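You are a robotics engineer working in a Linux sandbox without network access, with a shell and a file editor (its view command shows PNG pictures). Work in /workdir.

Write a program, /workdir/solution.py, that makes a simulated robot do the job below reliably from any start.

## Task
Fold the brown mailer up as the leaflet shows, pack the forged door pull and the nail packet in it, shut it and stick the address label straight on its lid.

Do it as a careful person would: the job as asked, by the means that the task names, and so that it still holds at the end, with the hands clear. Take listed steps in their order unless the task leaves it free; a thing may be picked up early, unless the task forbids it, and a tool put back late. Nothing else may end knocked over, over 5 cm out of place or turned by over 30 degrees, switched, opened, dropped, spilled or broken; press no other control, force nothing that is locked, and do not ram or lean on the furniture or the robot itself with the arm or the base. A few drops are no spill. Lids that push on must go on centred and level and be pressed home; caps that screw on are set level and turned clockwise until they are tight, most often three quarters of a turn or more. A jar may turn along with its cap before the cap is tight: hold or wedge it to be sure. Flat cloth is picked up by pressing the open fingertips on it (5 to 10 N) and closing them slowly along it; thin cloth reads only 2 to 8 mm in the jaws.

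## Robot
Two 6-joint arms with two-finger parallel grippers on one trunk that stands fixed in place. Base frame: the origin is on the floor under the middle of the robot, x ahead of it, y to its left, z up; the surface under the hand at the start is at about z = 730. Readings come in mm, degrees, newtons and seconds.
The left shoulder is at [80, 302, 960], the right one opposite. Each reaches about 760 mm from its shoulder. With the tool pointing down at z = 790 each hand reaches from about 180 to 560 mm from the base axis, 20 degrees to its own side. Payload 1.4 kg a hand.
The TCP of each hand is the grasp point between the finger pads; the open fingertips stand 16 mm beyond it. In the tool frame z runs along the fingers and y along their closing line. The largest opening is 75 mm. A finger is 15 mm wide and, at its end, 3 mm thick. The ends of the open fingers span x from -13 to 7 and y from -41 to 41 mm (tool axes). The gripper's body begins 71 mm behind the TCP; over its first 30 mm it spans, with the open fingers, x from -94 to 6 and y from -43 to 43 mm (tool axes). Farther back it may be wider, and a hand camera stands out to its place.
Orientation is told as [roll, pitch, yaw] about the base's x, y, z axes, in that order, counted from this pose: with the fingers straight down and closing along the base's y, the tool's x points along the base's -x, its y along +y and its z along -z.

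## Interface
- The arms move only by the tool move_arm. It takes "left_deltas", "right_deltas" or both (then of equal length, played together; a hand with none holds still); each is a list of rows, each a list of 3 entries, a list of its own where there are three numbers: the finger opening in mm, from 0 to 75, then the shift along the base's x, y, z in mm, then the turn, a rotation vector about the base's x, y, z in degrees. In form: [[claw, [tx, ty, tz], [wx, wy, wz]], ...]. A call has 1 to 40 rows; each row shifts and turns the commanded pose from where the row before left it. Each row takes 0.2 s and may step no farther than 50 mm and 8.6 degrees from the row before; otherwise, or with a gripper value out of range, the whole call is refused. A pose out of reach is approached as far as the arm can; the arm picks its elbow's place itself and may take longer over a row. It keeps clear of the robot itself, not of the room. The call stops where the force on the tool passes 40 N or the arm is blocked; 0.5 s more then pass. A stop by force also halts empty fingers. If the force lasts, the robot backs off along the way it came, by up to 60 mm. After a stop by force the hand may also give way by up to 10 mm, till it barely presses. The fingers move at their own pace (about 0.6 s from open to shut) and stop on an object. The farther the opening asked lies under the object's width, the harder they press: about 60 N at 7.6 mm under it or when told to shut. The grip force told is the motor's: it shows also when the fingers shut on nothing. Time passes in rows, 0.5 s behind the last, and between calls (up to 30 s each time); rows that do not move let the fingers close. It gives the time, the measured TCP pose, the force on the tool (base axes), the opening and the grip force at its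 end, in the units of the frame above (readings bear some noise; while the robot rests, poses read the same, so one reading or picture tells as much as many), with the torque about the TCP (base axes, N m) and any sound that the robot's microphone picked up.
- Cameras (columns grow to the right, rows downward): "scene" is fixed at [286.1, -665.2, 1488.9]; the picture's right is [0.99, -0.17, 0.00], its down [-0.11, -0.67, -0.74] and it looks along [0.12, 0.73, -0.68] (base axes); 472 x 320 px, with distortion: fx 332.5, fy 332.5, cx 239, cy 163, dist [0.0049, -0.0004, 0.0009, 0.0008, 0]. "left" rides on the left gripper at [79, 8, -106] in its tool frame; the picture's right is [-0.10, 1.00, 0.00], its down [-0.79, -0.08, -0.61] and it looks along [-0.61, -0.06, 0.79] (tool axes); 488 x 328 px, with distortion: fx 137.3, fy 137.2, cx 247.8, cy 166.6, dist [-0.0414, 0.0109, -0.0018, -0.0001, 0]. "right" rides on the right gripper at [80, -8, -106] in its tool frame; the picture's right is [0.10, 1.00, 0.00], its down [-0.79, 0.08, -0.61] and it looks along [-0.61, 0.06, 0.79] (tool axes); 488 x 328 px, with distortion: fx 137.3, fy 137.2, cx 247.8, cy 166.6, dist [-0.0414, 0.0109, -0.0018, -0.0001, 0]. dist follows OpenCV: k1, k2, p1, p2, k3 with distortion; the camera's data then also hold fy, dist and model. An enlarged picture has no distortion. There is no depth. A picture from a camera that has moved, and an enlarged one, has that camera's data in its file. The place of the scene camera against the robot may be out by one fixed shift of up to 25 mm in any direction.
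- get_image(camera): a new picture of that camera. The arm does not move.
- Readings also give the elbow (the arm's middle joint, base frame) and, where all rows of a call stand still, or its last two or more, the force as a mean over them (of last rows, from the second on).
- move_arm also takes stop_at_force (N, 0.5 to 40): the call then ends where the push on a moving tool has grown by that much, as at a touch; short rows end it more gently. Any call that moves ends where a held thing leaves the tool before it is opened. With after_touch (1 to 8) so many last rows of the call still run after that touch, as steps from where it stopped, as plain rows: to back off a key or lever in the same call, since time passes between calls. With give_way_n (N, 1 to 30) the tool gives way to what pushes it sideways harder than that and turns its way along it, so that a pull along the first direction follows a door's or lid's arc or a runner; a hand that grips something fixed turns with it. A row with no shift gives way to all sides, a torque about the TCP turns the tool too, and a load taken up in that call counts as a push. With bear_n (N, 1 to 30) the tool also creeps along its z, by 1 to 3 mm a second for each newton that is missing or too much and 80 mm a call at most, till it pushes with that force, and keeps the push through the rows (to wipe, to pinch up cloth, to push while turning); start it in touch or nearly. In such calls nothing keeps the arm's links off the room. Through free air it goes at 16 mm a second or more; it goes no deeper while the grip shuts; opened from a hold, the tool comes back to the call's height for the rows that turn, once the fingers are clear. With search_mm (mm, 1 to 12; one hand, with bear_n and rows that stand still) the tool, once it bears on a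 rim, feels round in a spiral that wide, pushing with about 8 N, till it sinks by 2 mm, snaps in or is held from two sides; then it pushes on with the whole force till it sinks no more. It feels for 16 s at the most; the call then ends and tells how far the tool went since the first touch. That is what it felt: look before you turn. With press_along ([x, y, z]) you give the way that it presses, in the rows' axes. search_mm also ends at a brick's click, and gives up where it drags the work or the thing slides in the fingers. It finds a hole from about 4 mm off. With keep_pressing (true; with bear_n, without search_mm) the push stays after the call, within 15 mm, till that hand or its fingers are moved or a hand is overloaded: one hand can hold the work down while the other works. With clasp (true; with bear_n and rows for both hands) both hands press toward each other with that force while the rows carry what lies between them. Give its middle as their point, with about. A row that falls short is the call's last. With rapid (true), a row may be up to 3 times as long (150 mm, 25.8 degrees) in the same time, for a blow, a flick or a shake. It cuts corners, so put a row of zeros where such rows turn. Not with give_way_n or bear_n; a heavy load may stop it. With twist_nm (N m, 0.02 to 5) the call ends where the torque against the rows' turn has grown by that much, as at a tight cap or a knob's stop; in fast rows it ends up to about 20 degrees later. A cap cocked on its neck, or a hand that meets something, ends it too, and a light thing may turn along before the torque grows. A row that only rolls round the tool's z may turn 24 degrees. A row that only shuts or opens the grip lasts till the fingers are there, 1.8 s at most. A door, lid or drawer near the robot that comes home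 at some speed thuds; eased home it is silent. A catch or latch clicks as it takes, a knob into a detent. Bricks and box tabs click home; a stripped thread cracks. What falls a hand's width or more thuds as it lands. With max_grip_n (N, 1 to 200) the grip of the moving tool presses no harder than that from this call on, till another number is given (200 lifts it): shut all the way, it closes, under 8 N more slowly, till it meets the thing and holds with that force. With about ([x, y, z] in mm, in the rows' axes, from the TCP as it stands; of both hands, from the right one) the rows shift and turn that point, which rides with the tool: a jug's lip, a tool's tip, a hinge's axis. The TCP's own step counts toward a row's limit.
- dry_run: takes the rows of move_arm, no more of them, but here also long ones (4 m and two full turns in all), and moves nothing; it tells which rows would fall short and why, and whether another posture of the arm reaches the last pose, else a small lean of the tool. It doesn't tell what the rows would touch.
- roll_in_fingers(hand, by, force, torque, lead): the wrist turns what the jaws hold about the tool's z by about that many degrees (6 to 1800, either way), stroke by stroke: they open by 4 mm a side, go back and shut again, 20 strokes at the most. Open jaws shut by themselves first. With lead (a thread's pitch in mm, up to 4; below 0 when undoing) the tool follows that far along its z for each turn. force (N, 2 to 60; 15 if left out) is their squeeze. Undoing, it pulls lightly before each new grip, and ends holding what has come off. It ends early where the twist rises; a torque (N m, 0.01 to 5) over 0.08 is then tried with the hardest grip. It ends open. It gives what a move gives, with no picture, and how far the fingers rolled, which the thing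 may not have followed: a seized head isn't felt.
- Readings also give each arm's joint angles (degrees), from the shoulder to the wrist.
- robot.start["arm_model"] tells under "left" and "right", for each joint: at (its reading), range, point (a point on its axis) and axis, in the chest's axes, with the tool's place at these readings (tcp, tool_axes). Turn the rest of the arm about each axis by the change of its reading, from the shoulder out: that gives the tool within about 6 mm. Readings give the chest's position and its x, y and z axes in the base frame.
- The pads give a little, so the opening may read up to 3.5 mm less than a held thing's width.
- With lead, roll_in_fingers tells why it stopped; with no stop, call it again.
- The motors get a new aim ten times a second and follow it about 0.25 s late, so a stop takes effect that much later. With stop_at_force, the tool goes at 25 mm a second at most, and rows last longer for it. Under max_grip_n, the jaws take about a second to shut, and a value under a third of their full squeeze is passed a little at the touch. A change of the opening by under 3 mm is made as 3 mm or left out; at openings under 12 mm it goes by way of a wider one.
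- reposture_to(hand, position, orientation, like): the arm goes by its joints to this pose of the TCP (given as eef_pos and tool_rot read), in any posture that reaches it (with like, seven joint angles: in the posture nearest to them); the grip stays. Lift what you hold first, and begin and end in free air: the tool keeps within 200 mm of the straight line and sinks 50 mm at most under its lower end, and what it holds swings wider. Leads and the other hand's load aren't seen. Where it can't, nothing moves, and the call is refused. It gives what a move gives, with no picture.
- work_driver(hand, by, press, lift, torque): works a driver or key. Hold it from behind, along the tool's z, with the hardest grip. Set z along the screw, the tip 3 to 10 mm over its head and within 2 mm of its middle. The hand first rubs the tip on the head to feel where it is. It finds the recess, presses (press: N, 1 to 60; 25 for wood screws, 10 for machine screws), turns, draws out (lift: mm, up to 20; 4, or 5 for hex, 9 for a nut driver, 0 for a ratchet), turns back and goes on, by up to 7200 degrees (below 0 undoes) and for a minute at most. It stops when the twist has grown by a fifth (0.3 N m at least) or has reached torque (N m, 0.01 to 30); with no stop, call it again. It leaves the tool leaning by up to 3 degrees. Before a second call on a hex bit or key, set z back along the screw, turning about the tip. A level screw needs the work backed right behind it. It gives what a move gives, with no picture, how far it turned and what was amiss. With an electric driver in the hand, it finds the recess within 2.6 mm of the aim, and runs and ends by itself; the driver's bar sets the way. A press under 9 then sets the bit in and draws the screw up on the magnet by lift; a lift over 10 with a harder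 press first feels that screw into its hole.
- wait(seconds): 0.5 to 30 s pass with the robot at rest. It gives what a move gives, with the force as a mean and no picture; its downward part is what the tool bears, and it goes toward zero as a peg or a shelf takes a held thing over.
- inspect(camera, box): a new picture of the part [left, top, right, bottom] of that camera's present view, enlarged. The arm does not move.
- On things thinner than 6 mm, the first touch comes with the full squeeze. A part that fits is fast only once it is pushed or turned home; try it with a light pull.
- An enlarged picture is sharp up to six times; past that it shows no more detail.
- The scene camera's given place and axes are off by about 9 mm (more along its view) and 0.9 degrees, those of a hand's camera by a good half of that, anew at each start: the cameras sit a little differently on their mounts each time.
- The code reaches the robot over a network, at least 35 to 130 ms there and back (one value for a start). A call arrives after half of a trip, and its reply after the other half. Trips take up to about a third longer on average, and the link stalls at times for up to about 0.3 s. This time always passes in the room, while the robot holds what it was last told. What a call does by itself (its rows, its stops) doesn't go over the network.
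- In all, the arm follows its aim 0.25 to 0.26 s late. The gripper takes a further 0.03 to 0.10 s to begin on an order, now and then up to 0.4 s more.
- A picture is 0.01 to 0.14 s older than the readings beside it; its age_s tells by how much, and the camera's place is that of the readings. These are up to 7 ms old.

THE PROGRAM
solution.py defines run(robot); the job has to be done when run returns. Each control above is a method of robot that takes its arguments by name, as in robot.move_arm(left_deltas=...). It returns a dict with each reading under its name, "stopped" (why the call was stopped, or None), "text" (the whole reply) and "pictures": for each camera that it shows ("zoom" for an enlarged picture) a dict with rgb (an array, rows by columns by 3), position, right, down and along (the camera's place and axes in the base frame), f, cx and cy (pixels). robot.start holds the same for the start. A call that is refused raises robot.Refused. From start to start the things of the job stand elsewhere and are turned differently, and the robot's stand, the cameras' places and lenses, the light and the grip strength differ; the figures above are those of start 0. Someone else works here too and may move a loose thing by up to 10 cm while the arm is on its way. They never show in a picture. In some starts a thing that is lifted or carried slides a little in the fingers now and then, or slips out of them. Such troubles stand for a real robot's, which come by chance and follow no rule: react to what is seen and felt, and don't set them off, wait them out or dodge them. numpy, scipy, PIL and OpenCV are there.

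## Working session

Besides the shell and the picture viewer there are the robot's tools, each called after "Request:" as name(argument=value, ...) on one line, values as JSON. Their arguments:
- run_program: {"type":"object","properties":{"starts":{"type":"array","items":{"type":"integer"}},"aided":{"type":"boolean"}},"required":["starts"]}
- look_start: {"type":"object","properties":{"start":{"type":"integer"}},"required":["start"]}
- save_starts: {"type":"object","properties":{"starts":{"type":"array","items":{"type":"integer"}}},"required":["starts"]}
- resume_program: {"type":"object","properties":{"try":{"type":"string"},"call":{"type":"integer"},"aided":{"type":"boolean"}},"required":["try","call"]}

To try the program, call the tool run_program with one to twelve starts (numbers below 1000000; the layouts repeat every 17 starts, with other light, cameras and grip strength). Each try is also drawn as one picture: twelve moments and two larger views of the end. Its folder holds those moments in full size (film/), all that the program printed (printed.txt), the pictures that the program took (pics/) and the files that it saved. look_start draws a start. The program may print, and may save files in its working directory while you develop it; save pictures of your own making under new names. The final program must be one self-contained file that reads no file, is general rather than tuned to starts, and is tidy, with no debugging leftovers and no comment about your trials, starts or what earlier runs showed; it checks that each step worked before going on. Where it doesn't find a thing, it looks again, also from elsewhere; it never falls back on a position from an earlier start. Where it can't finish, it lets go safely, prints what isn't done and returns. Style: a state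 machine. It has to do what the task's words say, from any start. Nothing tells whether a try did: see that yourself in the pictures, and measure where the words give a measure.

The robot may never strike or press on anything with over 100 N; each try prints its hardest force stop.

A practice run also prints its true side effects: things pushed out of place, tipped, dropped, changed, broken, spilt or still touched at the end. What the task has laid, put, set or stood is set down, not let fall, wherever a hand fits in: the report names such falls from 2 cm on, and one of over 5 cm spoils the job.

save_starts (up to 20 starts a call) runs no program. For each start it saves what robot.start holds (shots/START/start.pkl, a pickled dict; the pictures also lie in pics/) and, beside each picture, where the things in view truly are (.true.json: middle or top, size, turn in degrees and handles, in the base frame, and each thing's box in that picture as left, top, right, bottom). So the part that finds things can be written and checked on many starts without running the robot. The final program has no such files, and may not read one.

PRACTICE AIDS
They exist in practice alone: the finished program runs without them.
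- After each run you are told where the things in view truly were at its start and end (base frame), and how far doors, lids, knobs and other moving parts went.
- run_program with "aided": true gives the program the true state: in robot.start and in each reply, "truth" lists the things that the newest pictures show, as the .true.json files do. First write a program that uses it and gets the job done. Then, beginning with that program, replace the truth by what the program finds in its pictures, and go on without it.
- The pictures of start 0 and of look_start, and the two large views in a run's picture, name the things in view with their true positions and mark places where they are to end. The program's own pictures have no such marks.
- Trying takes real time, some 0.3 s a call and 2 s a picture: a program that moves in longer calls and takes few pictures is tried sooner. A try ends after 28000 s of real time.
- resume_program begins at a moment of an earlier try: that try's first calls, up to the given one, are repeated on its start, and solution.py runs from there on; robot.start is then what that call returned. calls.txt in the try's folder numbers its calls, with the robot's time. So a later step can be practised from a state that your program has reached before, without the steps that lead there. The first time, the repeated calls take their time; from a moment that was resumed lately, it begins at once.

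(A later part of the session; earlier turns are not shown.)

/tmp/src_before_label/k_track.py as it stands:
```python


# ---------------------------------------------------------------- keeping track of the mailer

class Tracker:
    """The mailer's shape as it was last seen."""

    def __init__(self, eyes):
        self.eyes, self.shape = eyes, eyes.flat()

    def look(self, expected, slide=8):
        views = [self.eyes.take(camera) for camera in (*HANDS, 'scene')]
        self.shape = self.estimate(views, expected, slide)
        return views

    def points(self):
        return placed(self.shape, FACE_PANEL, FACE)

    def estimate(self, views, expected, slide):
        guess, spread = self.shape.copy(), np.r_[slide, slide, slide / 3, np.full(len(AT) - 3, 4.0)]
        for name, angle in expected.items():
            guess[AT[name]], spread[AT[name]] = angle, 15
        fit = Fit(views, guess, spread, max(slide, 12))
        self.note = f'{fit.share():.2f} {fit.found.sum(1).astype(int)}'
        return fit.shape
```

```bash
cd /workdir && cat src/x_hands.py src/k_track.py
```

```text
# ---------------------------------------------------------------- what all steps share

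# Where a hand looks from at first: x, y (toward its own side), height, lean ahead and aside, and camera side.
SURVEY = [(330, 170, 290, -20, 0, 180), (400, 330, 290, -15, 0, 100), (360, 300, 160, -35, 45, -135),
          (360, 240, 130, -10, 30, -90), (380, 60, 160, -20, 50, -120), (280, -40, 240, -40, 20, -165),
          (420, -40, 130, -50, -20, -165), (380, 80, 130, -5, -15, 120), (440, 20, 160, -15, 50, 30),
          (260, 100, 160, 25, 55, 135), (330, 480, 220, -10, 0, 120)]
REST = (340, 520, 230, -10, 15, 120)
# Small panels far from the middle, by which the flat blank is dragged.
DRAG_POINTS = np.r_[both((110, 80), (110, -80), (170, 0), (98, 168), (30, 232), (50, -80)), [(0, -78)]]
# For each thing to pack: its y in the box and how far off it may lie along x and y, the fingertips' height on it,
# its width in the jaws and how much wider they open, whether it is round there, and the tilt that keeps the hand
# off the lid.
Packing = namedtuple('Packing', 'y slack height width spare round dodge')
PACKING = {'packet': Packing(19, (30, 8), 4, 35.7, 24, False, -14), 'pull': Packing(-22, (6, 9), 6, 9.3, 44, True, 0)}


def aloft(hand, x, y, z, ahead, aside, cam):
    return Place(ZERO, 0).goal((x, SIDE[hand] * y, z), (ahead, SIDE[hand] * aside), SIDE[hand] * cam, 75)


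class Worker:
    """Looks, lets go, and moves the mailer and the loose things about. `mirror` tells the side that is worked on."""

    def __init__(self, robot):
        self.rig = Rig(robot)
        self.eyes = Eyes(self.rig)
        self.bench = self.tracker = None
        self.mirror, self.packed = 1, []
        self.posts = {hand: (None, ZERO) for hand in HANDS}

    def hinge(self, name):
        return name.replace('*', '+' if self.mirror > 0 else '-')

    def angle(self, name):
        return self.tracker.shape[AT[self.hinge(name)]]

    def lid_lean(self):
        return self.angle('back') + self.angle('lid') - 90

    def place(self):
        return Place(self.tracker.shape, self.tracker.shape[2], self.mirror)

    def look(self, expected=(), slide=4):
        """Sees how the mailer stands. `expected` names the hinges that have moved, with their likely angles."""
        self.tracker.look({self.hinge(name): angle for name, angle in dict(expected).items()}, slide)
        self.map_obstacles()
        return self.place()

    def map_obstacles(self, without=None):
        self.rig.obstacles = cKDTree(np.r_[self.bench.points(without), self.tracker.points()])

    def watch(self, expected=(), slide=4):
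        """Takes both hands back to where they see the whole mailer, and looks."""
        for name, angle in dict(expected).items():
            self.tracker.shape[AT[self.hinge(name)]] = angle
        self.map_obstacles()
        points = self.tracker.points()
        middle = (points.min(0) + points.max(0)) / 2
        far = 215 + 0.55 * norm(points - middle).max()
        for hand in sorted(HANDS, key=lambda h: SIDE[h] * self.rig.tip(h)[1]):
            goal, target = self.posts[hand]
            if goal is not self.rig.goal[hand] or norm(target - middle) > 25:
                self.face(hand, middle, far, 115 * SIDE[hand])
                self.posts[hand] = self.rig.goal[hand], middle
        return self.look(expected, slide)

    def face(self, hand, *sight):
        """Takes an idle hand to where it sees a point."""
        try:
            self.rig.travel(hand, self.eyes.vantage(hand, *sight))
        except Trouble:
            self.retire(OTHER[hand])
            self.rig.travel(hand, self.eyes.vantage(hand, *sight))

    def let_go(self):
        """Opens the hands that carry nothing a little, and draws those that are near something back the way they point."""
        rig = self.rig
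        for hand in sorted([h for h in HANDS if not len(rig.cargo[h])], key=lambda h: rig.goal[h].push.any()):
            p, R = rig.pose(hand)
            here = Goal(p, R, min(75, rig.width(hand) + 18 * (rig.width(hand) > 1)), ZERO, ZERO)
            rig.go(hand, here, here, max_grip_n=200)
            if rig.gaps(hand, rig.joints(hand)[None], here.claw)[0, 1:4].min() < 0:
                rig.go(hand, here.shifted(-45 * R[:, 2] + 15 * UP), speed=12)

    def station(self, stage, *mirrors):
        """Brings the mailer to a place that suits a stage; gives the hand that works and the other."""
        for attempt in range(12):
            self.watch(slide=10 if attempt else 4)
            shape = self.tracker.shape
            options = [(mirror, *self.bench.stations(stage, mirror, shape)) for mirror in mirrors]
            self.mirror, places, merit, blocked = max(options, key=lambda option: option[2].max())
            mirrors = [self.mirror]
            best = merit.argmax() if merit[0] < merit.max() - 2 - 0.3 * attempt else 0
            legs, in_way = self.bench.way(shape, places[best]) if best else ([places[:1]], [])
            in_way += [name for name in blocked if blocked[name][best]]
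            if in_way:
                swept = carried(np.concatenate(legs), rim_of(shape)).reshape(-1, 3)
                self.transfer(in_way[0], lambda: self.bench.parking(in_way[0], swept))
            elif best:
                path = legs[0] if norm((legs[0][-1] - legs[0][0]) / (12, 12, 3)) > 1 else legs[1]
                (self.carry if self.angle('front') > 45 else self.drag)(path)
            else:
                return hands_of(stage, self.mirror)
        raise Trouble('the mailer does not get to its place')

    def drag(self, path):
        """Slides the flat blank along as much of a path as two fingertips can take it."""
        rig = self.rig
        points = carried(path, np.c_[DRAG_POINTS, np.full(len(DRAG_POINTS), TABLE + 2)])
        things, axes, leeway, balls = cKDTree(self.bench.points()), {}, {}, {}
        for hand, arm in rig.arms.items():
            axes[hand] = Rz(azimuth(arm.shoulder - points)) @ Place(ZERO, 0).goal(ZERO, lean=(4, 0)).R
            leeway[hand], balls[hand] = posture(arm, points - axes[hand] @ vec(1, 0, 16), axes[hand], 0)
            leeway[hand] = np.min([leeway[hand] - 5, clearance(things, balls[hand], RADII) - 6,
                                   points[..., 0] - self.bench.edge - 5], 0)
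        spread = norm(DRAG_POINTS[:, None] - DRAG_POINTS)
        worst = np.minimum.accumulate(np.minimum(np.minimum(leeway['left'][:, :, None], leeway['right'][:, None]),
                                                 apart(balls['left'][:, :, None], balls['right'][:, None]) - 14))
        count = (worst > 0).sum(0) * (spread > 150)
        pair = np.unravel_index((count + worst[-1].clip(0, 10) / 20 + spread.clip(0, 270) / 300).argmax(), count.shape)
        if count[pair] < 2:
            raise Trouble('no hold on the blank')
        ways = {h: [Goal(p, R, 0, vec(1, 0, 16), ZERO) for p, R in zip(points[:count[pair], k], axes[h][:, k])]
                for h, k in zip(HANDS, pair)}
        self.approach({h: way[0].shifted(50 * UP) for h, way in ways.items()})
        rig.press({h: way[0] for h, way in ways.items()}, 17)
        rig.move({h: [b._replace(push=10 * unit(b.p - a.p) + rig.goal[h].push) for a, b in zip(way, way[1:])]
                  for h, way in ways.items()}, speed=10)
        rig.move({h: [way[-1].shifted(z * UP) for z in (6, 50)] for h, way in ways.items()})
        self.tracker.shape[:3] = path[0] + 0.88 * (path[count[pair] - 1] - path[0])

    def carry(self, path):
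        """Takes the box by its front wall along as much of a path as one hand can."""
        rig, things = self.rig, cKDTree(self.bench.points())
        z, claw = (28, 34) if self.packed else (14, 44)
        grips = [dict(x=x, lean=lean, cam=cam, wall=self.angle('front'))
                 for x in (0, -30, 30) for lean in (10, -10, 25, -25) for cam in (0, 180)]
        origin, choices = Place(ZERO, 0), []
        for hand, arm in rig.arms.items():
            low, high = ([posture(arm, *poses_at(path, [clamp(origin, height, **grip) for grip in grips]))
                          for height in (z, 85)])
            leeway = np.minimum(low[0], clearance(things, low[1], RADII) - 8)
            worst = np.minimum(np.minimum.accumulate(leeway), np.minimum(high[0], high[0][0]))
            choices += [(k + min(worst[k, g], 12) / 13 - g / 300, hand, grips[g], k) for k, g in np.argwhere(worst > 2)]
        _, hand, grip, last = max(choices, key=lambda choice: choice[0], default=(0, None, None, 0))
        if not last:
            raise Trouble('no hold on the box')
        places = [Place(place, place[2]) for place in path[:last + 1]]
        self.retire(OTHER[hand])
        self.take_wall(hand, places[0], z, claw, **grip)
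        rig.go(hand, *[clamp(P, z, **grip).shifted(3 * UP) for P in places], clamp(places[-1], z, **grip),
               speed=15, spin=5)
        self.tracker.shape[:3] = path[last]
        self.leave_wall(hand, places[-1], z, claw, **grip)

    def approach(self, goals):
        """Takes one idle hand or both to their goals. The other hand makes room if need be."""
        def room(hand):
            end = self.rig.arms[hand].reading(goals[hand])
            return self.rig.gaps(hand, end[None], goals[hand].claw)[0, -1]

        for hand in sorted(goals, key=room, reverse=True):
            if room(hand) < 0 and self.rig.goal[OTHER[hand]] is not goals.get(OTHER[hand]):
                self.retire(OTHER[hand])
            self.rig.travel(hand, goals[hand])

    def retire(self, hand):
        self.rig.travel(hand, aloft(hand, *REST))

    def take_wall(self, hand, P, z, claw, **grip):
        self.approach({hand: clamp(P, 85, claw, **grip)})
        self.rig.go(hand, clamp(P, 62, claw, **grip))
        self.rig.go(hand, clamp(P, z, claw, **grip), speed=12)
        if not 1 < self.rig.grip(hand, 0) < 6:
            raise Trouble('the front wall is not in the jaws')

    def leave_wall(self, hand, P, z, claw, **grip):
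        self.rig.go(hand, clamp(P, z, **grip), speed=5)
        self.rig.grip(hand, claw - 4)
        self.rig.go(hand, clamp(P, 85, claw - 4, **grip))

    def views_of(self, hand, target, far, sides, points=None, high=68):
        """Pictures of a point from these azimuths, counted toward the hand's own side, with the mailer masked."""
        views = []
        for side in sides:
            self.face(hand, target, far, side * SIDE[hand], high)
            views.append(self.glance(hand, points))
        return views

    def glance(self, hand, points=None):
        view, mailer = self.eyes.take(hand, points), self.tracker.points()
        view.hide(np.r_[[ZERO], mailer[mailer[:, 2] > TABLE + 8]])
        return view

    def in_box(self, place):
        return self.angle('outer*') > 45 and (abs(self.place().local(place.origin)[:2]) < (85, 54)).all()

    def seek_in_box(self, hand, name):
        P = self.place()
        front, floor = SIDE[hand] * (P.yaw - 90), P.world(grid((-95, 95), (-65, 65), [0]))
        views = self.views_of(hand, P.origin, 240, (front - 30, front + 30), floor, 80)
        xs, ys = (at + span(105, 1.5) for at in P.xy)
        inside = (abs(P.local(plane(xs, ys, 0))[..., :2]) < (62, 42)).all(-1)
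        place, score = find(views, 'boxed ' + name, xs, ys, np.arange(0, 180, 2.5), CARD, inside)
        log('boxed', name, P.local(place.origin), wrap(2 * (place.yaw - P.yaw)) / 2, round(score, 2), Place(SPY.truth['brown mailer']['centre'], SPY.truth['brown mailer']['yaw']).local(SPY.truth[{'pull': 'forged door pull', 'packet': 'nail packet'}[name]]['centre']))
        return place if score > THINGS[name].least else None

    def spot(self, name):
        """Finds a loose thing from close by: where it was last seen, in the box, or where a look all round shows it."""
        for where in ('near', 'box', 'all round', 'near'):
            last, place = self.bench.places[name], None
            hand = 'left' if last.xy[1] > -20 else 'right'
            if where == 'all round':
                place = seek([view for h in HANDS for y in (100, 350) for view in self.views_of(
                    h, vec(440, SIDE[h] * y, TABLE), 320, (160, 100))], name, *WHOLE_BENCH)
            elif self.in_box(last) or where == 'box' and self.angle('outer*') > 45:
                place = self.seek_in_box(hand, name)
            elif where == 'near':
                place = seek(self.views_of(hand, last.origin + 15 * UP, 200, (150, 100)), name, last.xy, (150, 150))
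            if place:
                self.bench.places[name] = place
                self.map_obstacles()
                if where != 'all round':
                    return hand, place
        raise Trouble(f'the {name} is not found')

    def grasp(self, hand, name, start, target):
        """The best way to take a thing at one place and set it down at another, as a function for the goals at
        each; or None. Only outside the box may the hand tilt across the thing."""
        packing, boxed = PACKING[name], (self.in_box(start), self.in_box(target))

        def ends(flip, cam, lean, tilt):
            def at(place, tilt, height):
                height += packing.width / 2 * sin(abs(tilt))
                return lambda z, claw=0: place.goal((0, 0, height + z), (lean, tilt), cam, claw)

            side = -1 if flip else 1
            return (at(Place(start.xy, start.yaw + flip), tilt + packing.dodge * boxed[0] * side * facing, packing.height + CARD * boxed[0]),
                    at(target, tilt * packing.round + packing.dodge * boxed[1], packing.height + CARD * boxed[1]))

        facing = np.sign(cos(start.yaw - self.place().yaw))
        options = grid((0, 180), (0, 180), span(40, 10), [0] if any(boxed) else span(36 if packing.round else 12, 12))
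        goals = [end(z) for option in options for end in ends(*option) for z in (0, 72)]
        leeway, balls = posture(self.rig.arms[hand], *poses_at(ZERO[None], goals), packing.width + 22)
        body, radii = balls[..., 10:, :], RADII[10:]
        room = np.min([leeway, clearance(self.rig.obstacles, body, radii) + 2, (body[..., 2] - radii).min(-1) - TABLE - 30],
                      0).reshape(-1, 4).min(1)
        best = (room.clip(None, 12) - abs(options[:, 2:]).sum(1) / 10).argmax()
        log('grasp', options[best], room[best])
        return ends(*options[best]) if room[best] > 0 else None

    def transfer(self, name, where):
        """Picks a loose thing up and sets it down at the place that `where` gives. If no grip serves both places,
        it is only brought nearer. Gives the hand that did it."""
        rig, width = self.rig, PACKING[name].width
        hand, found = self.spot(name)
        self.retire(OTHER[hand])
        self.map_obstacles(without=name)
        target = where()
        ends = self.grasp(hand, name, found, target)
        if not ends:
            target = self.bench.parking(name, self.tracker.points())
            ends = self.grasp(hand, name, found, target)
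        if not ends:
            raise Trouble(f'the {name} is out of reach')
        pick, lay = ends
        claw = width + (20 if self.in_box(found) else PACKING[name].spare)
        rig.travel(hand, pick(72, 75))
        again = seek([self.glance(hand)], name, found.xy, (110, 110))
        if again and norm(again.xy - found.xy) > 12 and not self.in_box(found):
            self.bench.places[name] = again
            raise Trouble(f'the {name} has been moved')
        rig.go(hand, pick(58, claw), pick(32, claw), speed=15)
        rig.go(hand, pick(0, claw), speed=10)
        if abs(rig.grip(hand, 0) - width) > 4:
            raise Trouble(f'the {name} is not in the jaws')
        rig.cargo[hand] = (outline_of(name, found)[::4] - pick(0).tcp()) @ pick(0).R
        try:
            rig.go(hand, pick(72), speed=15)
            rig.travel(hand, lay(72))
            rig.go(hand, lay(10), speed=10)
            self.set_down(hand, name, lay)
        except Trouble:
            self.bench.places[name] = Place(rig.tip(hand), found.yaw)
            if abs(rig.width(hand) - width) < 4:
                rig.go(hand, rig.goal[hand]._replace(p=rig.tip(hand) * [1, 1, 0] + pick(72).p * UP), speed=12)
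                rig.travel(hand, pick(72))
                rig.go(hand, pick(10), speed=10)
                self.set_down(hand, name, pick)
            rig.cargo[hand] = NOTHING
            raise
        return hand

    def set_down(self, hand, name, goal):
        rig, width = self.rig, PACKING[name].width
        rig.go(hand, goal(-1.5), speed=3)
        if abs(rig.width(hand) - width) > 4:
            raise Trouble(f'the {name} has slipped out of the jaws')
        rig.cargo[hand] = NOTHING
        self.bench.places[name] = Place(goal(0).p, azimuth(np.cross(goal(0).R[:, 1], UP)))
        rig.grip(hand, width + 13)
        rig.go(hand, goal(75, width + 13), speed=15)


# ---------------------------------------------------------------- keeping track of the mailer

# For each kind of hinge: the angles that it can stand at, in steps that move its far edge by a few millimetres.
SWING = {'front': (0, 165, 6), 'back': (0, 165, 2.5), 'lid': (-40, 95, 2.5), 'tuck': (-30, 125, 7),
         'front ear': (-80, 150, 7), 'back ear': (-80, 150, 7), 'wing': (-20, 170, 7), 'outer': (0, 95, 4),
         'top': (0, 105, 6), 'inner': (0, 110, 7)}


def support(views, nudges, shape):
    """How well pictures bear a shape out: the edges found, less those missed, less card that is not there."""
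    total, face = 0, placed(shape, FACE_PANEL[::2], FACE[::2])
    for view, nudge in zip(views, nudges):
        pairs = match(view, shape, nudge, 4)
        if pairs:
            total += ((pairs.merit - 0.35) * np.where(pairs.edges.backed, 0.5, 1)).sum()
        card, light, depth = (sample(image, view.pixels(face, nudge)) for image in (view.card, view.light, view.depth))
        total -= 2 * (0.4 - card)[(card < 0.4) & (light > view.gloom) & (depth > norm(face - view.position))].sum()
    return total


class Tracker:
    """The mailer's shape as it was last seen. `locked` names the hinges that can no longer move."""

    def __init__(self, eyes):
        self.eyes, self.shape, self.locked = eyes, eyes.flat(), set()

    def points(self):
        return placed(self.shape, FACE_PANEL, FACE)

    def guess(self, angles):
        shape = self.shape.copy()
        shape[[AT[name] for name in angles]] = list(angles.values())
        return shape

    def lock(self, angles):
        self.shape = self.guess(angles)
        self.locked.update(angles)

    def look(self, expected, slide):
        """Fits the shape to new pictures. If it is not where it was, it is sought in a wide circle round there."""
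        points = placed(np.stack([self.shape, self.guess(expected)]), RIM_PANEL, RIM).reshape(-1, 3)
        fit = self.estimate([self.eyes.take(camera, points) for camera in self.eyes.cameras], self.guess(expected),
                            expected, slide)
        if fit.share() < 0.3:
            views, guess = [self.eyes.take(camera) for camera in self.eyes.cameras], self.guess(expected)
            moves = grid(span(140, 10), span(140, 10), span(42, 6))
            guess[:3] += moves[search(views, guess, moves, 9).argmax()]
            fit = max(fit, self.estimate(views, guess, expected, 10), key=Fit.share)
        if fit.share() < 0.25:
            raise Trouble('the mailer is not seen')
        self.shape = fit.shape

    def estimate(self, views, guess, moved, slide):
        """Fits from a guess; each hinge that may have moved is first swung through all its angles."""
        spread = vec(slide, slide, slide / 3, *[0 if name in self.locked else 8 if name in moved else 2 for name in NAMES[1:]])
        fit = Fit(views, guess, spread, 5 + 1.5 * slide)
        shape = fit.shape.copy()
        for name in [name for name in NAMES[1:] if name in moved and name not in self.locked]:
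            angles = np.r_[shape[AT[name]], np.arange(*SWING[name.rstrip('+-')])]
            trials = shape + np.outer(angles - angles[0], np.eye(len(AT))[AT[name]])
            surprise = np.minimum(((angles - guess[AT[name]]) / 15) ** 2, 7)
            shape = trials[(vec(*[support(views, fit.nudges, trial) for trial in trials]) - surprise).argmax()]
        changed = abs(shape - fit.shape) > 0
        return Fit(views, np.where(changed, shape, guess), spread, 7, shape) if changed.any() else fit
```

```bash
cd /workdir && cat src/y_job.py
```

```text
# ---------------------------------------------------------------- the job

ATTEMPTS = 5
CLICKED = {'front ear*': 89.5, 'back ear*': 89.5, 'outer*': 89.5, 'top*': 87, 'inner*': 92}


class Job(Worker):
    """The state machine. Each state looks first, does what is left of its step, checks it and names the next."""

    FIRST = 'survey'
    attempt, pinch = 0, None

    def survey(self):
        rig, eyes, views, scenes = self.rig, self.eyes, [], [self.eyes.take('scene')]
        unseen = grid(np.arange(150, 800, 20), span(600, 20), [0])
        unseen[:, 2] = TABLE + np.maximum(np.where(unseen[:, 1] < -40, 80, 35), 2 * (unseen[:, 0] - 540)).clip(0, 330)
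        rig.obstacles = cKDTree(unseen)
        rig.travel('right', aloft('right', *SURVEY[1]))
        for hand in HANDS:
            for pose in SURVEY:
                rig.travel(hand, aloft(hand, *pose))
                views.append(eyes.take(hand))
            scenes.append(eyes.take('scene'))
        if not eyes.calibrate(views + scenes, 3):
            raise Trouble('the flat blank is not found')
        views = [eyes.locate(view) for view in views]
        places = {name: seek(views, name, *WHOLE_BENCH) for name in (*PACKING, 'label')}
        for name, place in places.items():
            if not place:
                raise Trouble(f'the {name} is not found')
        self.bench, self.tracker = Bench(rig, views, places), Tracker(eyes)
        return 'curl_lid'

    def curl_lid(self):
        """Lifts the lid's edge by friction. The set that this leaves in its fold lets the blank be rocked."""
        rig, (front, back) = self.rig, self.station('walls', 1, -1)
        P, push = self.place(), (21, 27, 16)[self.attempt % 3]
        self.approach({front: lid_root(P, 50), back: lid_edge(P, 0, 12).shifted(50 * UP)})
        P = self.look()
        rig.press({front: lid_root(P, 2)}, 24)
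        rig.press({back: lid_edge(P, 0, 7)}, 8)
        log('tip', P.local(rig.tip(back)), P.local(rig.tip(front)), rig.goal[back].push, rig.goal[front].push)
        against = lid_edge(P, 0, push=push)
        rig.go(back, against._replace(push=against.push + rig.goal[back].push), speed=3)
        rig.go(back, against, lid_edge(P, 3, push=push), speed=0.8)
        rig.go(back, *[lid_edge(P, angle, push=push) for angle in range(9, 55, 9)], speed=7)
        log('tip', P.local(rig.tip(back)))
        rig.go(back, lid_edge(P, 52, 30), lid_edge(P, 52, 80), speed=15)
        rig.go(front, lid_root(P, 50))
        self.watch({'lid': 10})
        if self.angle('lid') < 8:
            raise Trouble('the lid has not lifted')
        return 'front_wall'

    def angles(self):
        return dict(zip(NAMES[1:], self.tracker.shape[3:]))

    def front_wall(self):
        rig, (front, back) = self.rig, hands_of('walls', self.mirror)
        P = self.watch()
        if self.angle('front') < 45:
            self.approach({front: poke(P, -135, 40, -55, x=24), back: poke(P, 170, 80, 10)})
            rig.press({back: poke(P, 170, 2, 10)}, 14)
            rig.go(front, poke(P, -120, 7, -55, x=24), poke(P, -76, 7, -55, x=24), speed=10)
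            rig.go(back, poke(P, 170, 50, 10), poke(P, 22, 60, 40, x=24), speed=20)
            rig.press({back: poke(P, 22, 2, 40, x=24)}, 22)
            P = self.look({'front': 19, 'back': 6})
            log('tip', P.local(rig.tip(front)))
            if self.angle('front') < 10:
                raise Trouble('no finger has got under the front wall')
            rig.follow(front, [on_wall(P, -1, 30, angle, 55, 24) for angle in (25, 38, 50, 62)], every=1)
        else:
            self.approach({front: poke(P, -105, 60, -50, x=24), back: poke(P, 22, 60, 40, x=24)})
            rig.press({back: poke(P, 22, 2, 40, x=24)}, 22)
            rig.go(front, poke(P, -105, 20, -50, x=24), on_wall(P, -1, 32, self.angle('front') - 15, 50, 24))
        P = self.crease(front, 'front', 24)
        rig.go(front, on_wall(P, -1, 40, 140, 25, 24), on_wall(P, -1, 40, 115, 35, 24), poke(P, -70, 50, -45, x=24),
               poke(P, -90, 80, -45, x=24), speed=10)
        rig.go(back, poke(P, 25, 20, 40, x=24), poke(P, 90, 110, 40, x=24))
        self.watch({'front': 91, 'front ear+': -39, 'front ear-': -39})
        if self.angle('front') < 84:
            raise Trouble('the front wall does not stay upright')
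        return 'raise_lid'

    def crease(self, hand, wall, x):
        """Folds a long wall far over and holds it there, so that it springs back to upright."""
        sense, P = 1 if wall == 'back' else -1, self.place()
        self.rig.follow(hand, [on_wall(P, sense, *step, x) for step in (
            (32, 76, 50), (33, 90, 47), (35, 105, 42), (37, 120, 35), (39, 132, 28), (40, 140, 24))], limit=22, every=1, again=1)
        P = self.look({wall: 138} if sense < 0 else {wall: 120}, 4 if sense < 0 else 8)
        self.rig.follow(hand, [on_wall(P, sense, 41, angle, 23, x) for angle in (140, 148, 156, 162, 164, 164)],
                        speed=4, limit=25, every=1, pause=1.5, onward=True)
        self.rig.wait(8)
        return P

    def raise_lid(self):
        """Pulls the lid and the back wall up by the tuck flap, which gives the back wall's fold a first set."""
        rig, (front, back) = self.rig, hands_of('walls', self.mirror)
        P = self.watch()
        self.approach({front: poke(P, 5, 80, -20), back: tuck_edge(P, 268, 70, 35, 50)})
        rig.press({front: poke(P, 5, 2, -20)}, 25)
        rig.go(back, tuck_edge(P, 266, 30, 35, 50), tuck_edge(P, 262, 7, 38, 50), tuck_edge(P, 238, 6, 45, 50), speed=10)
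        rig.goal[back] = rig.goal[back]._replace(tip=vec(1, 0, 16))
        if not 1 < rig.grip(back, 0) < 6:
            raise Trouble('the tuck flap is not in the jaws')
        length = norm(P.local(rig.tip(back))[1:] - (208, 16))
        rig.go(back, *[lid_raised(P, angle, length, 12) for angle in (12, *range(20, 91, 10))], speed=12)
        rig.wait(3)
        rig.go(back, lid_raised(P, 70, length))
        rig.grip(back, 50)
        rig.go(back, tuck_edge(P, 150, 200, 25, 50))
        rig.go(front, poke(P, 2, 15, -20), poke(P, -20, 80, -24))
        self.watch({'back': 40, 'lid': 19, 'tuck': 7}, 6)
        if self.angle('back') < 22:
            raise Trouble('the back wall has not risen')
        return 'back_wall'

    def back_wall(self):
        rig, (front, back) = self.rig, hands_of('walls', self.mirror)
        P = self.watch()
        self.approach({front: poke(P, 5, 80, -20), back: poke(P, 215, 70, 50)})
        rig.press({front: poke(P, 5, 2, -20)}, 25)
        rig.go(back, poke(P, 160, 25, 55), poke(P, 100, 14, 55), speed=20)
        rig.follow(back, [on_wall(P, 1, 36, angle, 55) for angle in (40, 55, 70, 85)])
        rig.follow(back, [on_wall(P, 1, 40, *step) for step in ((100, 50), (112, 48), (124, 45), (134, 42))],
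                   limit=22, again=1)
        rig.wait(4)
        rig.go(back, *[on_wall(P, 1, 40, *step) for step in ((110, 48), (85, 50), (58, 52))], speed=12)
        rig.go(front, poke(P, 2, 15, -22), poke(P, -22, 75, -28), poke(P, -75, 75, -30), speed=20)
        P = self.look({'back': 66, 'lid': -3})
        rig.go(front, poke(P, -75, 30, -32))
        rig.press({front: poke(P, -59, 0, -32)}, 18)
        P = self.crease(back, 'back', 0)
        rig.go(back, *[on_wall(P, 1, *step) for step in ((42, 145, 25), (40, 125, 40), (38, 105, 50))],
               poke(P, 80, 35, 50), speed=10)
        rig.move({back: [poke(P, 130, 30, 55), poke(P, 170, 45, 52)],
                  front: [poke(P, -64, 10, -32), poke(P, -90, 50, -30)]}, speed=20)
        self.watch({'back': 90, 'lid': -3, 'back ear+': -23, 'back ear-': -23}, 6)
        if self.angle('back') < 83:
            raise Trouble('the back wall does not stay upright')
        self.mirror = -1
        return 'ears'

    def hold_box(self, hand, z=14, claw=44, push=12):
        """Takes the front wall, sets it upright and holds the box down by it."""
        P = self.place()
        self.take_wall(hand, P, z, claw, wall=self.angle('front'))
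        self.rig.go(hand, clamp(P, z, wall=91), clamp(P, z, push=push, wall=91), speed=5, spin=3)
        return self.look({'front': 90})

    def ears(self):
        rig, (work, hold) = self.rig, self.station('side', self.mirror)
        P = self.hold_box(hold)
        for wall, sense in (('front', -1), ('back', 1)):
            stand, start = self.angle(wall), self.angle(wall + ' ear*') - 22
            if start > 55:
                continue
            ear = lambda angle, radius=38: on_ear(P, wall, stand, angle, radius)
            if sense < 0:
                rig.travel(work, ear(start).shifted(70 * UP))
            else:
                rig.travel(work, by_ear(P, wall, (175, 60, 90)))
                rig.go(work, ear(start + 15, 75).shifted(8 * UP), ear(start, 55))
            rig.go(work, ear(start))
            rig.follow(work, [ear(angle) for angle in [*np.arange(start + 25, 50, 22), 65, 85]], every=3)
            rig.follow(work, [ear(angle) for angle in (100, 115, 130, 145)], again=1)
            rig.wait(9)
            rig.go(work, *[ear(angle) for angle in (120, 100, 75, 55)], by_ear(P, wall, (140, 25 * sense, 25)), speed=12)
            rig.go(work, by_ear(P, wall, (165, 25 * sense, 110)))
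            P = self.look({wall + ' ear*': 85})
        self.leave_wall(hold, P, 14, 44)
        self.watch()
        if min(self.angle('front ear*'), self.angle('back ear*')) < 70:
            raise Trouble('an ear does not stay in')
        return 'side_wall'

    def side_wall(self):
        rig, (work, hold) = self.rig, self.station('side', self.mirror)
        P = self.hold_box(hold)
        rig.travel(work, on_side(P, 215, 45, 45, 0, -12))
        rig.go(hold, clamp(P, wall=86, lean=-33).shifted(22 * UP), speed=10)
        rig.go(work, on_side(P, 205, 12, 50, 0, -12), on_side(P, 172, 10, 55, 0, -12), speed=10)
        rig.go(hold, clamp(P, wall=91), clamp(P, push=15, wall=91), speed=6, spin=3)
        P = self.look({'outer*': 13}, 6)
        rig.follow(work, [on_side(P, *arc(88.2, 1, 84, angle, 4), 50) for angle in (20, 35, 50, 65, 78, 90)])

        def over(angle, lean):
            return on_side(P, 86 - 30 * sin(angle) + 4 * cos(angle), 54 + 30 * cos(angle) + 2 * sin(angle), lean, 54)

        rig.go(work, over(0, 45), speed=4)
        rig.follow(work, [over(*step) for step in ((20, 42), (40, 38), (60, 34), (80, 30))])
        rig.follow(work, [over(95, 24), over(110, 18)])
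        rig.go(work, on_side(P, 56, 34, 8, 54), on_side(P, 60, 18, 0, 50), speed=4)
        P = self.look({'outer*': 90, 'top*': 98, 'inner*': 42, 'front ear*': 90, 'back ear*': 90})
        clicks = rig.clicks
        rig.go(work, astride_side(P, 11, 32), speed=3)
        rig.go(work, astride_side(P, 10, 22), astride_side(P, 13, 0), astride_side(P, 15, 0), speed=2)
        rig.wait(8)
        rig.go(work, astride_side(P, 14, 0), speed=1, max_grip_n=8)
        rig.wait(1)
        for z, push in ((11, 10), (8, 15), (6, 18)):
            rig.go(work, astride_side(P, z, 0, push), speed=1)
        rig.go(work, astride_side(P, 7, 0), speed=1, max_grip_n=3)
        rig.wait(1)
        rig.grip(work, 40)
        rig.go(work, astride_side(P, 25, 40), astride_side(P, 68, 40), speed=10, max_grip_n=200)
        log('clicks', rig.clicks - clicks)
        rig.go(work, on_side_top(P, 75))
        rig.go(work, on_side_top(P, 61), speed=5)
        rig.go(work, on_side_top(P, 56, 6), on_side_top(P, 55, 14), on_side_top(P, 55, 22), speed=2)
        rig.go(work, on_side_top(P, 80), speed=10)
        self.leave_wall(hold, P, 14, 44)
        if rig.clicks == clicks:
            raise Trouble('the side wall has not clicked home')
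        self.tracker.lock({self.hinge(name): angle for name, angle in CLICKED.items()})
        self.watch({'front': 90, 'back': 90}, 6)
        self.mirror = -self.mirror
        return 'ears' if self.mirror > 0 else 'pack'

    def pack(self):
        name = next(name for name in PACKING if name not in self.packed)
        if self.attempt:
            self.watch()
        else:
            self.station('wing', self.mirror)
        for _ in range(4):
            slot = Place(self.place().world((0, PACKING[name].y, 0)), self.place().yaw)
            hand = self.transfer(name, lambda: slot)
            place = self.bench.places[name]
            place = self.in_box(place) and self.seek_in_box(hand, name) or place
            if (abs(slot.local(place.origin)[:2]) < PACKING[name].slack).all() and abs(sin(place.yaw - slot.yaw)) < 0.15:
                del self.bench.places[name]
                self.packed.append(name)
                return 'pack' if len(self.packed) < len(PACKING) else 'wing'
        raise Trouble(f'the {name} does not get to its place in the box')

    def wing(self):
        rig, (work, hold) = self.rig, self.station('wing', self.mirror)
        P = self.hold_box(hold, 28, 34, 10)
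        lid, wing = self.lid_lean(), self.angle('wing*')
        if wing < 45:
            rig.travel(work, wing_grip(P, lid, wing, 44, 50))
            rig.go(work, wing_grip(P, lid, wing, 44), speed=12)
            if not 1 < rig.grip(work, 0) < 6:
                raise Trouble('the wing is not in the jaws')
            rig.go(work, *[wing_grip(P, -4, angle, 0) for angle in (20, 40, 60, 80, 100, 118)], speed=10)
            rig.wait(5)
            rig.go(work, *[wing_grip(P, -4, angle, 0) for angle in (100, 80, 68)], speed=10)
            rig.grip(work, 24)
            rig.go(work, wing_grip(P, -4, 68, 24, 36), speed=15)
            P = self.look({'wing*': 65, 'lid': -4})
            lid = self.lid_lean()
            rig.go(work, wing_clip(P, lid, 135, 36, 9))
        else:
            rig.travel(work, wing_clip(P, lid, 135, 36, 9))
        rig.go(work, wing_clip(P, lid, 100, 36, 9), wing_clip(P, lid, 72, 36, 9), speed=8)
        rig.go(work, wing_clip(P, lid, 66, 28, 2), wing_clip(P, lid, 46, 26, 2), speed=5)
        rig.go(work, wing_clip(P, lid, 44, 12, 2), speed=2)
        rig.wait(4)
        rig.go(work, *[wing_clip(P, lid, *step) for step in ((44, 28, 4), (70, 34, 7), (135, 40, 9))], speed=8)
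        self.leave_wall(hold, P, 28, 34)
        self.watch({'wing*': 95, 'lid': lid})
        if self.angle('wing*') < 88:
            raise Trouble('a wing does not stay in')
        self.mirror = -self.mirror
        return 'wing' if self.mirror > 0 else 'tuck'

    def tuck(self):
        rig, (work, hold) = self.rig, self.station('tuck', 1, -1)
        P = self.hold_box(hold, 28, 34, 10)
        lid, tuck = self.lid_lean(), self.angle('tuck')
        rig.travel(work, tuck_grip(P, lid, tuck, 44, aside=90))
        rig.go(work, tuck_grip(P, lid, tuck, 44), speed=12)
        if not 1 < rig.grip(work, 0) < 6:
            raise Trouble('the tuck flap is not in the jaws')
        rig.go(work, *[tuck_grip(P, *step, 0) for step in ((-8, 30), (-12, 60), (-14, 80), (-15, 95))], speed=10)
        rig.wait(6)
        rig.go(work, tuck_grip(P, -12, 75, 0), tuck_grip(P, -10, 55, 0), speed=10)
        rig.grip(work, 24)
        rig.go(work, tuck_grip(P, -10, 55, 24, 60), speed=15)
        self.leave_wall(hold, P, 28, 34)
        self.watch({'tuck': 55, 'lid': -8})
        if self.angle('tuck') < 42:
            raise Trouble('the tuck flap does not stay bent')
        return 'shut'

    def shut(self):
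        rig, (work, hold) = self.rig, self.station('shut', 1, -1)
        P, lid, tuck = self.place(), self.lid_lean(), self.angle('tuck')
        self.approach({work: on_tuck(P, lid, tuck, 25, 25)})
        rig.go(work, on_tuck(P, lid, tuck, 4, 25), speed=8)
        rig.follow(work, [on_tuck(P, *step, 4) for step in ((5, 57), (18, 59), (30, 61), (40, 64))], speed=10)
        rig.follow(work, [on_tuck(P, 48, 68, 3), on_tuck(P, 52, 74, 3)])
        P = self.look({'lid': 52, 'tuck': 72})
        rig.travel(hold, backstop(P, 90, 45))
        rig.press({hold: backstop(P, 67, 0)}, 18)
        rig.follow(work, [on_tuck(P, *step) for step in ((55, 84), (57, 94), (58, 102))], speed=5, again=1)
        P = self.look({'lid': 61, 'tuck': 86})
        rig.follow(work, [on_tuck(P, 59, 106), on_tuck(P, 60, 114)], speed=5, limit=30, again=2)
        P = self.look({'lid': 63, 'tuck': 99})
        bias = rig.goal[work].p - on_tuck(P, 60, 114).p
        rig.go(work, *[on_tuck(P, *step).shifted(bias) for step in ((65, 114), (70, 112), (74, 110))], speed=3)
        rig.go(work, *[on_lid(P, *step) for step in ((76, 3), (82, 5), (90, 6), (90, 14))], speed=3)
        rig.go(hold, backstop(P, 75, 10), backstop(P, 90, 50), speed=20)
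        rig.wait(8)
        rig.go(work, on_lid(P, 70), on_lid(P, 70).shifted(30 * UP))
        self.watch({'lid': 90, 'tuck': 90, 'wing+': 96, 'wing-': 96})
        if self.angle('lid') < 85:
            raise Trouble('the lid does not stay shut')
        return 'take_label'

    def take_label(self):
        rig, merits = self.rig, self.bench.labelling(self.tracker.shape[None, :3])
        self.pinch = pinch = max(merits, key=merits.get)
        hand, last = pinch.hand, self.bench.places['label']
        log('pinch', pinch, merits[pinch])
        self.retire(OTHER[hand])
        edge = last.world(grid((-70, 70), (-40, 70), [75]))
        found = seek(self.views_of(hand, edge.mean(0), 230, (170, 130), edge), 'label', last.xy, (140, 140))
        if not found:
            raise Trouble('the label is not found on its feeder')
        L = Place(found.xy, found.yaw, -SIDE[hand])
        log('label', L.xy, L.yaw)
        rig.travel(hand, label_pinch(L, pinch, 36, 95, 26))
        rig.follow(hand, [label_pinch(L, pinch, out, 74, 26) for out in (32, 26, 0)], every=1, again=1)
        peek(self, 'in', L.world((0, 0, 75)))
        rig.grip(hand, 0)
        peek(self, 'grip', L.world((0, 0, 75)))
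        rig.go(hand, label_pinch(L, pinch, 4, 85), label_pinch(L, pinch, 8, 105), speed=3)
        rig.go(hand, label_pinch(L, pinch, 8, 105).shifted(40 * UP), speed=8)
        peek(self, 'off', L.world((0, -30, 75)))
        P = Place(ZERO, 0, L.mirror)
        held = label_lay(P, pinch, 48)
        rig.cargo[hand] = (P.world(hanging(grid(span(37, 9), span(22, 11), [0]), 48)) - held.tcp()) @ held.R
        return 'stick_label'

    def label_on_feeder(self):
        last, hand = self.bench.places['label'], OTHER[self.pinch.hand]
        views = self.views_of(hand, last.origin + 75 * UP, 260, (150,))
        xs, ys = (at + span(70, 1) for at in last.xy)
        return find(views, 'stuck label', xs, ys, last.yaw + span(20, 2), 75)[1] > THINGS['stuck label'].least

    def label_over(self, hand, P, name, heights):
        """Sees the label on or over the lid; `heights` gives its height at points in the box's frame."""
        view = self.eyes.take(hand, P.world(grid((-90, 90), (-56, 56), (LID, LID + 45))))
        xs, ys = (at + span(75, 1) for at in P.xy)
        floor = heights(P.local(plane(xs, ys, 0)))[..., 2]
        place, score = find([view], name, xs, ys, P.yaw + span(24, 1), floor)
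        log('seen', name, P.local(place.origin), wrap(place.yaw - P.yaw), round(score, 2))
        peek(self, 'seen', P.world((0, 0, LID)))
        return place if score > THINGS[name].least else None

    def stick_label(self):
        rig, pinch = self.rig, self.pinch
        work, helper = pinch.hand, OTHER[pinch.hand]
        self.mirror = -SIDE[work]
        P = aim = self.place()
        rig.travel(work, label_lay(P, pinch, 70, back=20))
        rig.go(work, label_lay(P, pinch, 52), speed=8)
        self.face(helper, P.world((-15, 0, LID + 20)), 210, azimuth(-P.axes[:, 0]), 76)
        for _ in range(4):
            seen = self.label_over(helper, P, 'held label', lambda points: hanging(points, 52))
            if not seen:
                break
            shift, twist = P.world((0, 1, 0))[:2] - seen.xy, wrap(P.yaw - seen.yaw)
            if norm(shift) < 2 and abs(twist) < 1.5:
                break
            aim = Place(aim.xy + shift, aim.yaw + twist, self.mirror)
            rig.go(work, label_lay(aim, pinch, 52), speed=5)
        if not seen and self.label_on_feeder():
            rig.cargo[work] = NOTHING
            raise Trouble('the label has stayed on its feeder', 'take_label')
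        rig.go(work, *[label_lay(aim, pinch, height, back=back) for height, back in ((30, 0), (18, 3), (6, 5))], speed=3)
        rig.cargo[work] = NOTHING
        peek(self, 'down', P.world((0, 0, LID)))
        rig.travel(helper, dab(P, -28, 40))
        self.rub(helper, P, (-28, -4))
        rig.go(work, label_lay(aim, pinch, 10, 10, 5), speed=2)
        rig.go(work, *[label_lay(aim, pinch, 10, 10, 5, out) for out in (15, 45)], speed=3)
        rig.go(work, label_lay(aim, pinch, 45, 10, 5, 60), speed=15)
        peek(self, 'out', P.world((0, 0, LID)))
        return 'smooth_label'

    def rub(self, hand, P, xs):
        """Presses on the lid at one x after another, and stays down at the last."""
        for x in xs:
            here = P.local(self.rig.tip(hand))[0]
            self.rig.go(hand, dab(P, here, 13), dab(P, x, 13), speed=8)
            self.rig.go(hand, dab(P, x, 3), dab(P, x, 2, 8), speed=4)

    def smooth_label(self):
        rig, helper, P = self.rig, OTHER[self.pinch.hand], self.place()
        self.rub(helper, P, (12, 26, 38, -16, -38))
        rig.go(helper, dab(P, -38, 45), speed=12)
        self.retire(self.pinch.hand)
        self.face(helper, P.world((0, 0, LID)), 230, azimuth(-P.axes[:, 0]), 70)
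        seen = self.label_over(helper, P, 'stuck label', lambda points: 0 * points + LID)
        if not seen or norm(seen.xy - P.xy) > 12 or abs(wrap(seen.yaw - P.yaw)) > 6:
            print('the label is not stuck straight in the middle of the lid')
        return 'done'

    def step(self, state):
        """Runs a state; after a trouble it lets go, looks afresh and names the same state again."""
        try:
            following = getattr(self, state)()
        except (Trouble, self.rig.robot.Refused) as trouble:
            log('TROUBLE', state, trouble)
            print(f'{state}: {trouble.args[0]}')
            self.attempt += 1
            if self.attempt >= ATTEMPTS:
                raise
            self.let_go()
            return trouble.args[1] if isinstance(trouble, Trouble) and trouble.args[1:] else state
        self.attempt = 0
        return following
```

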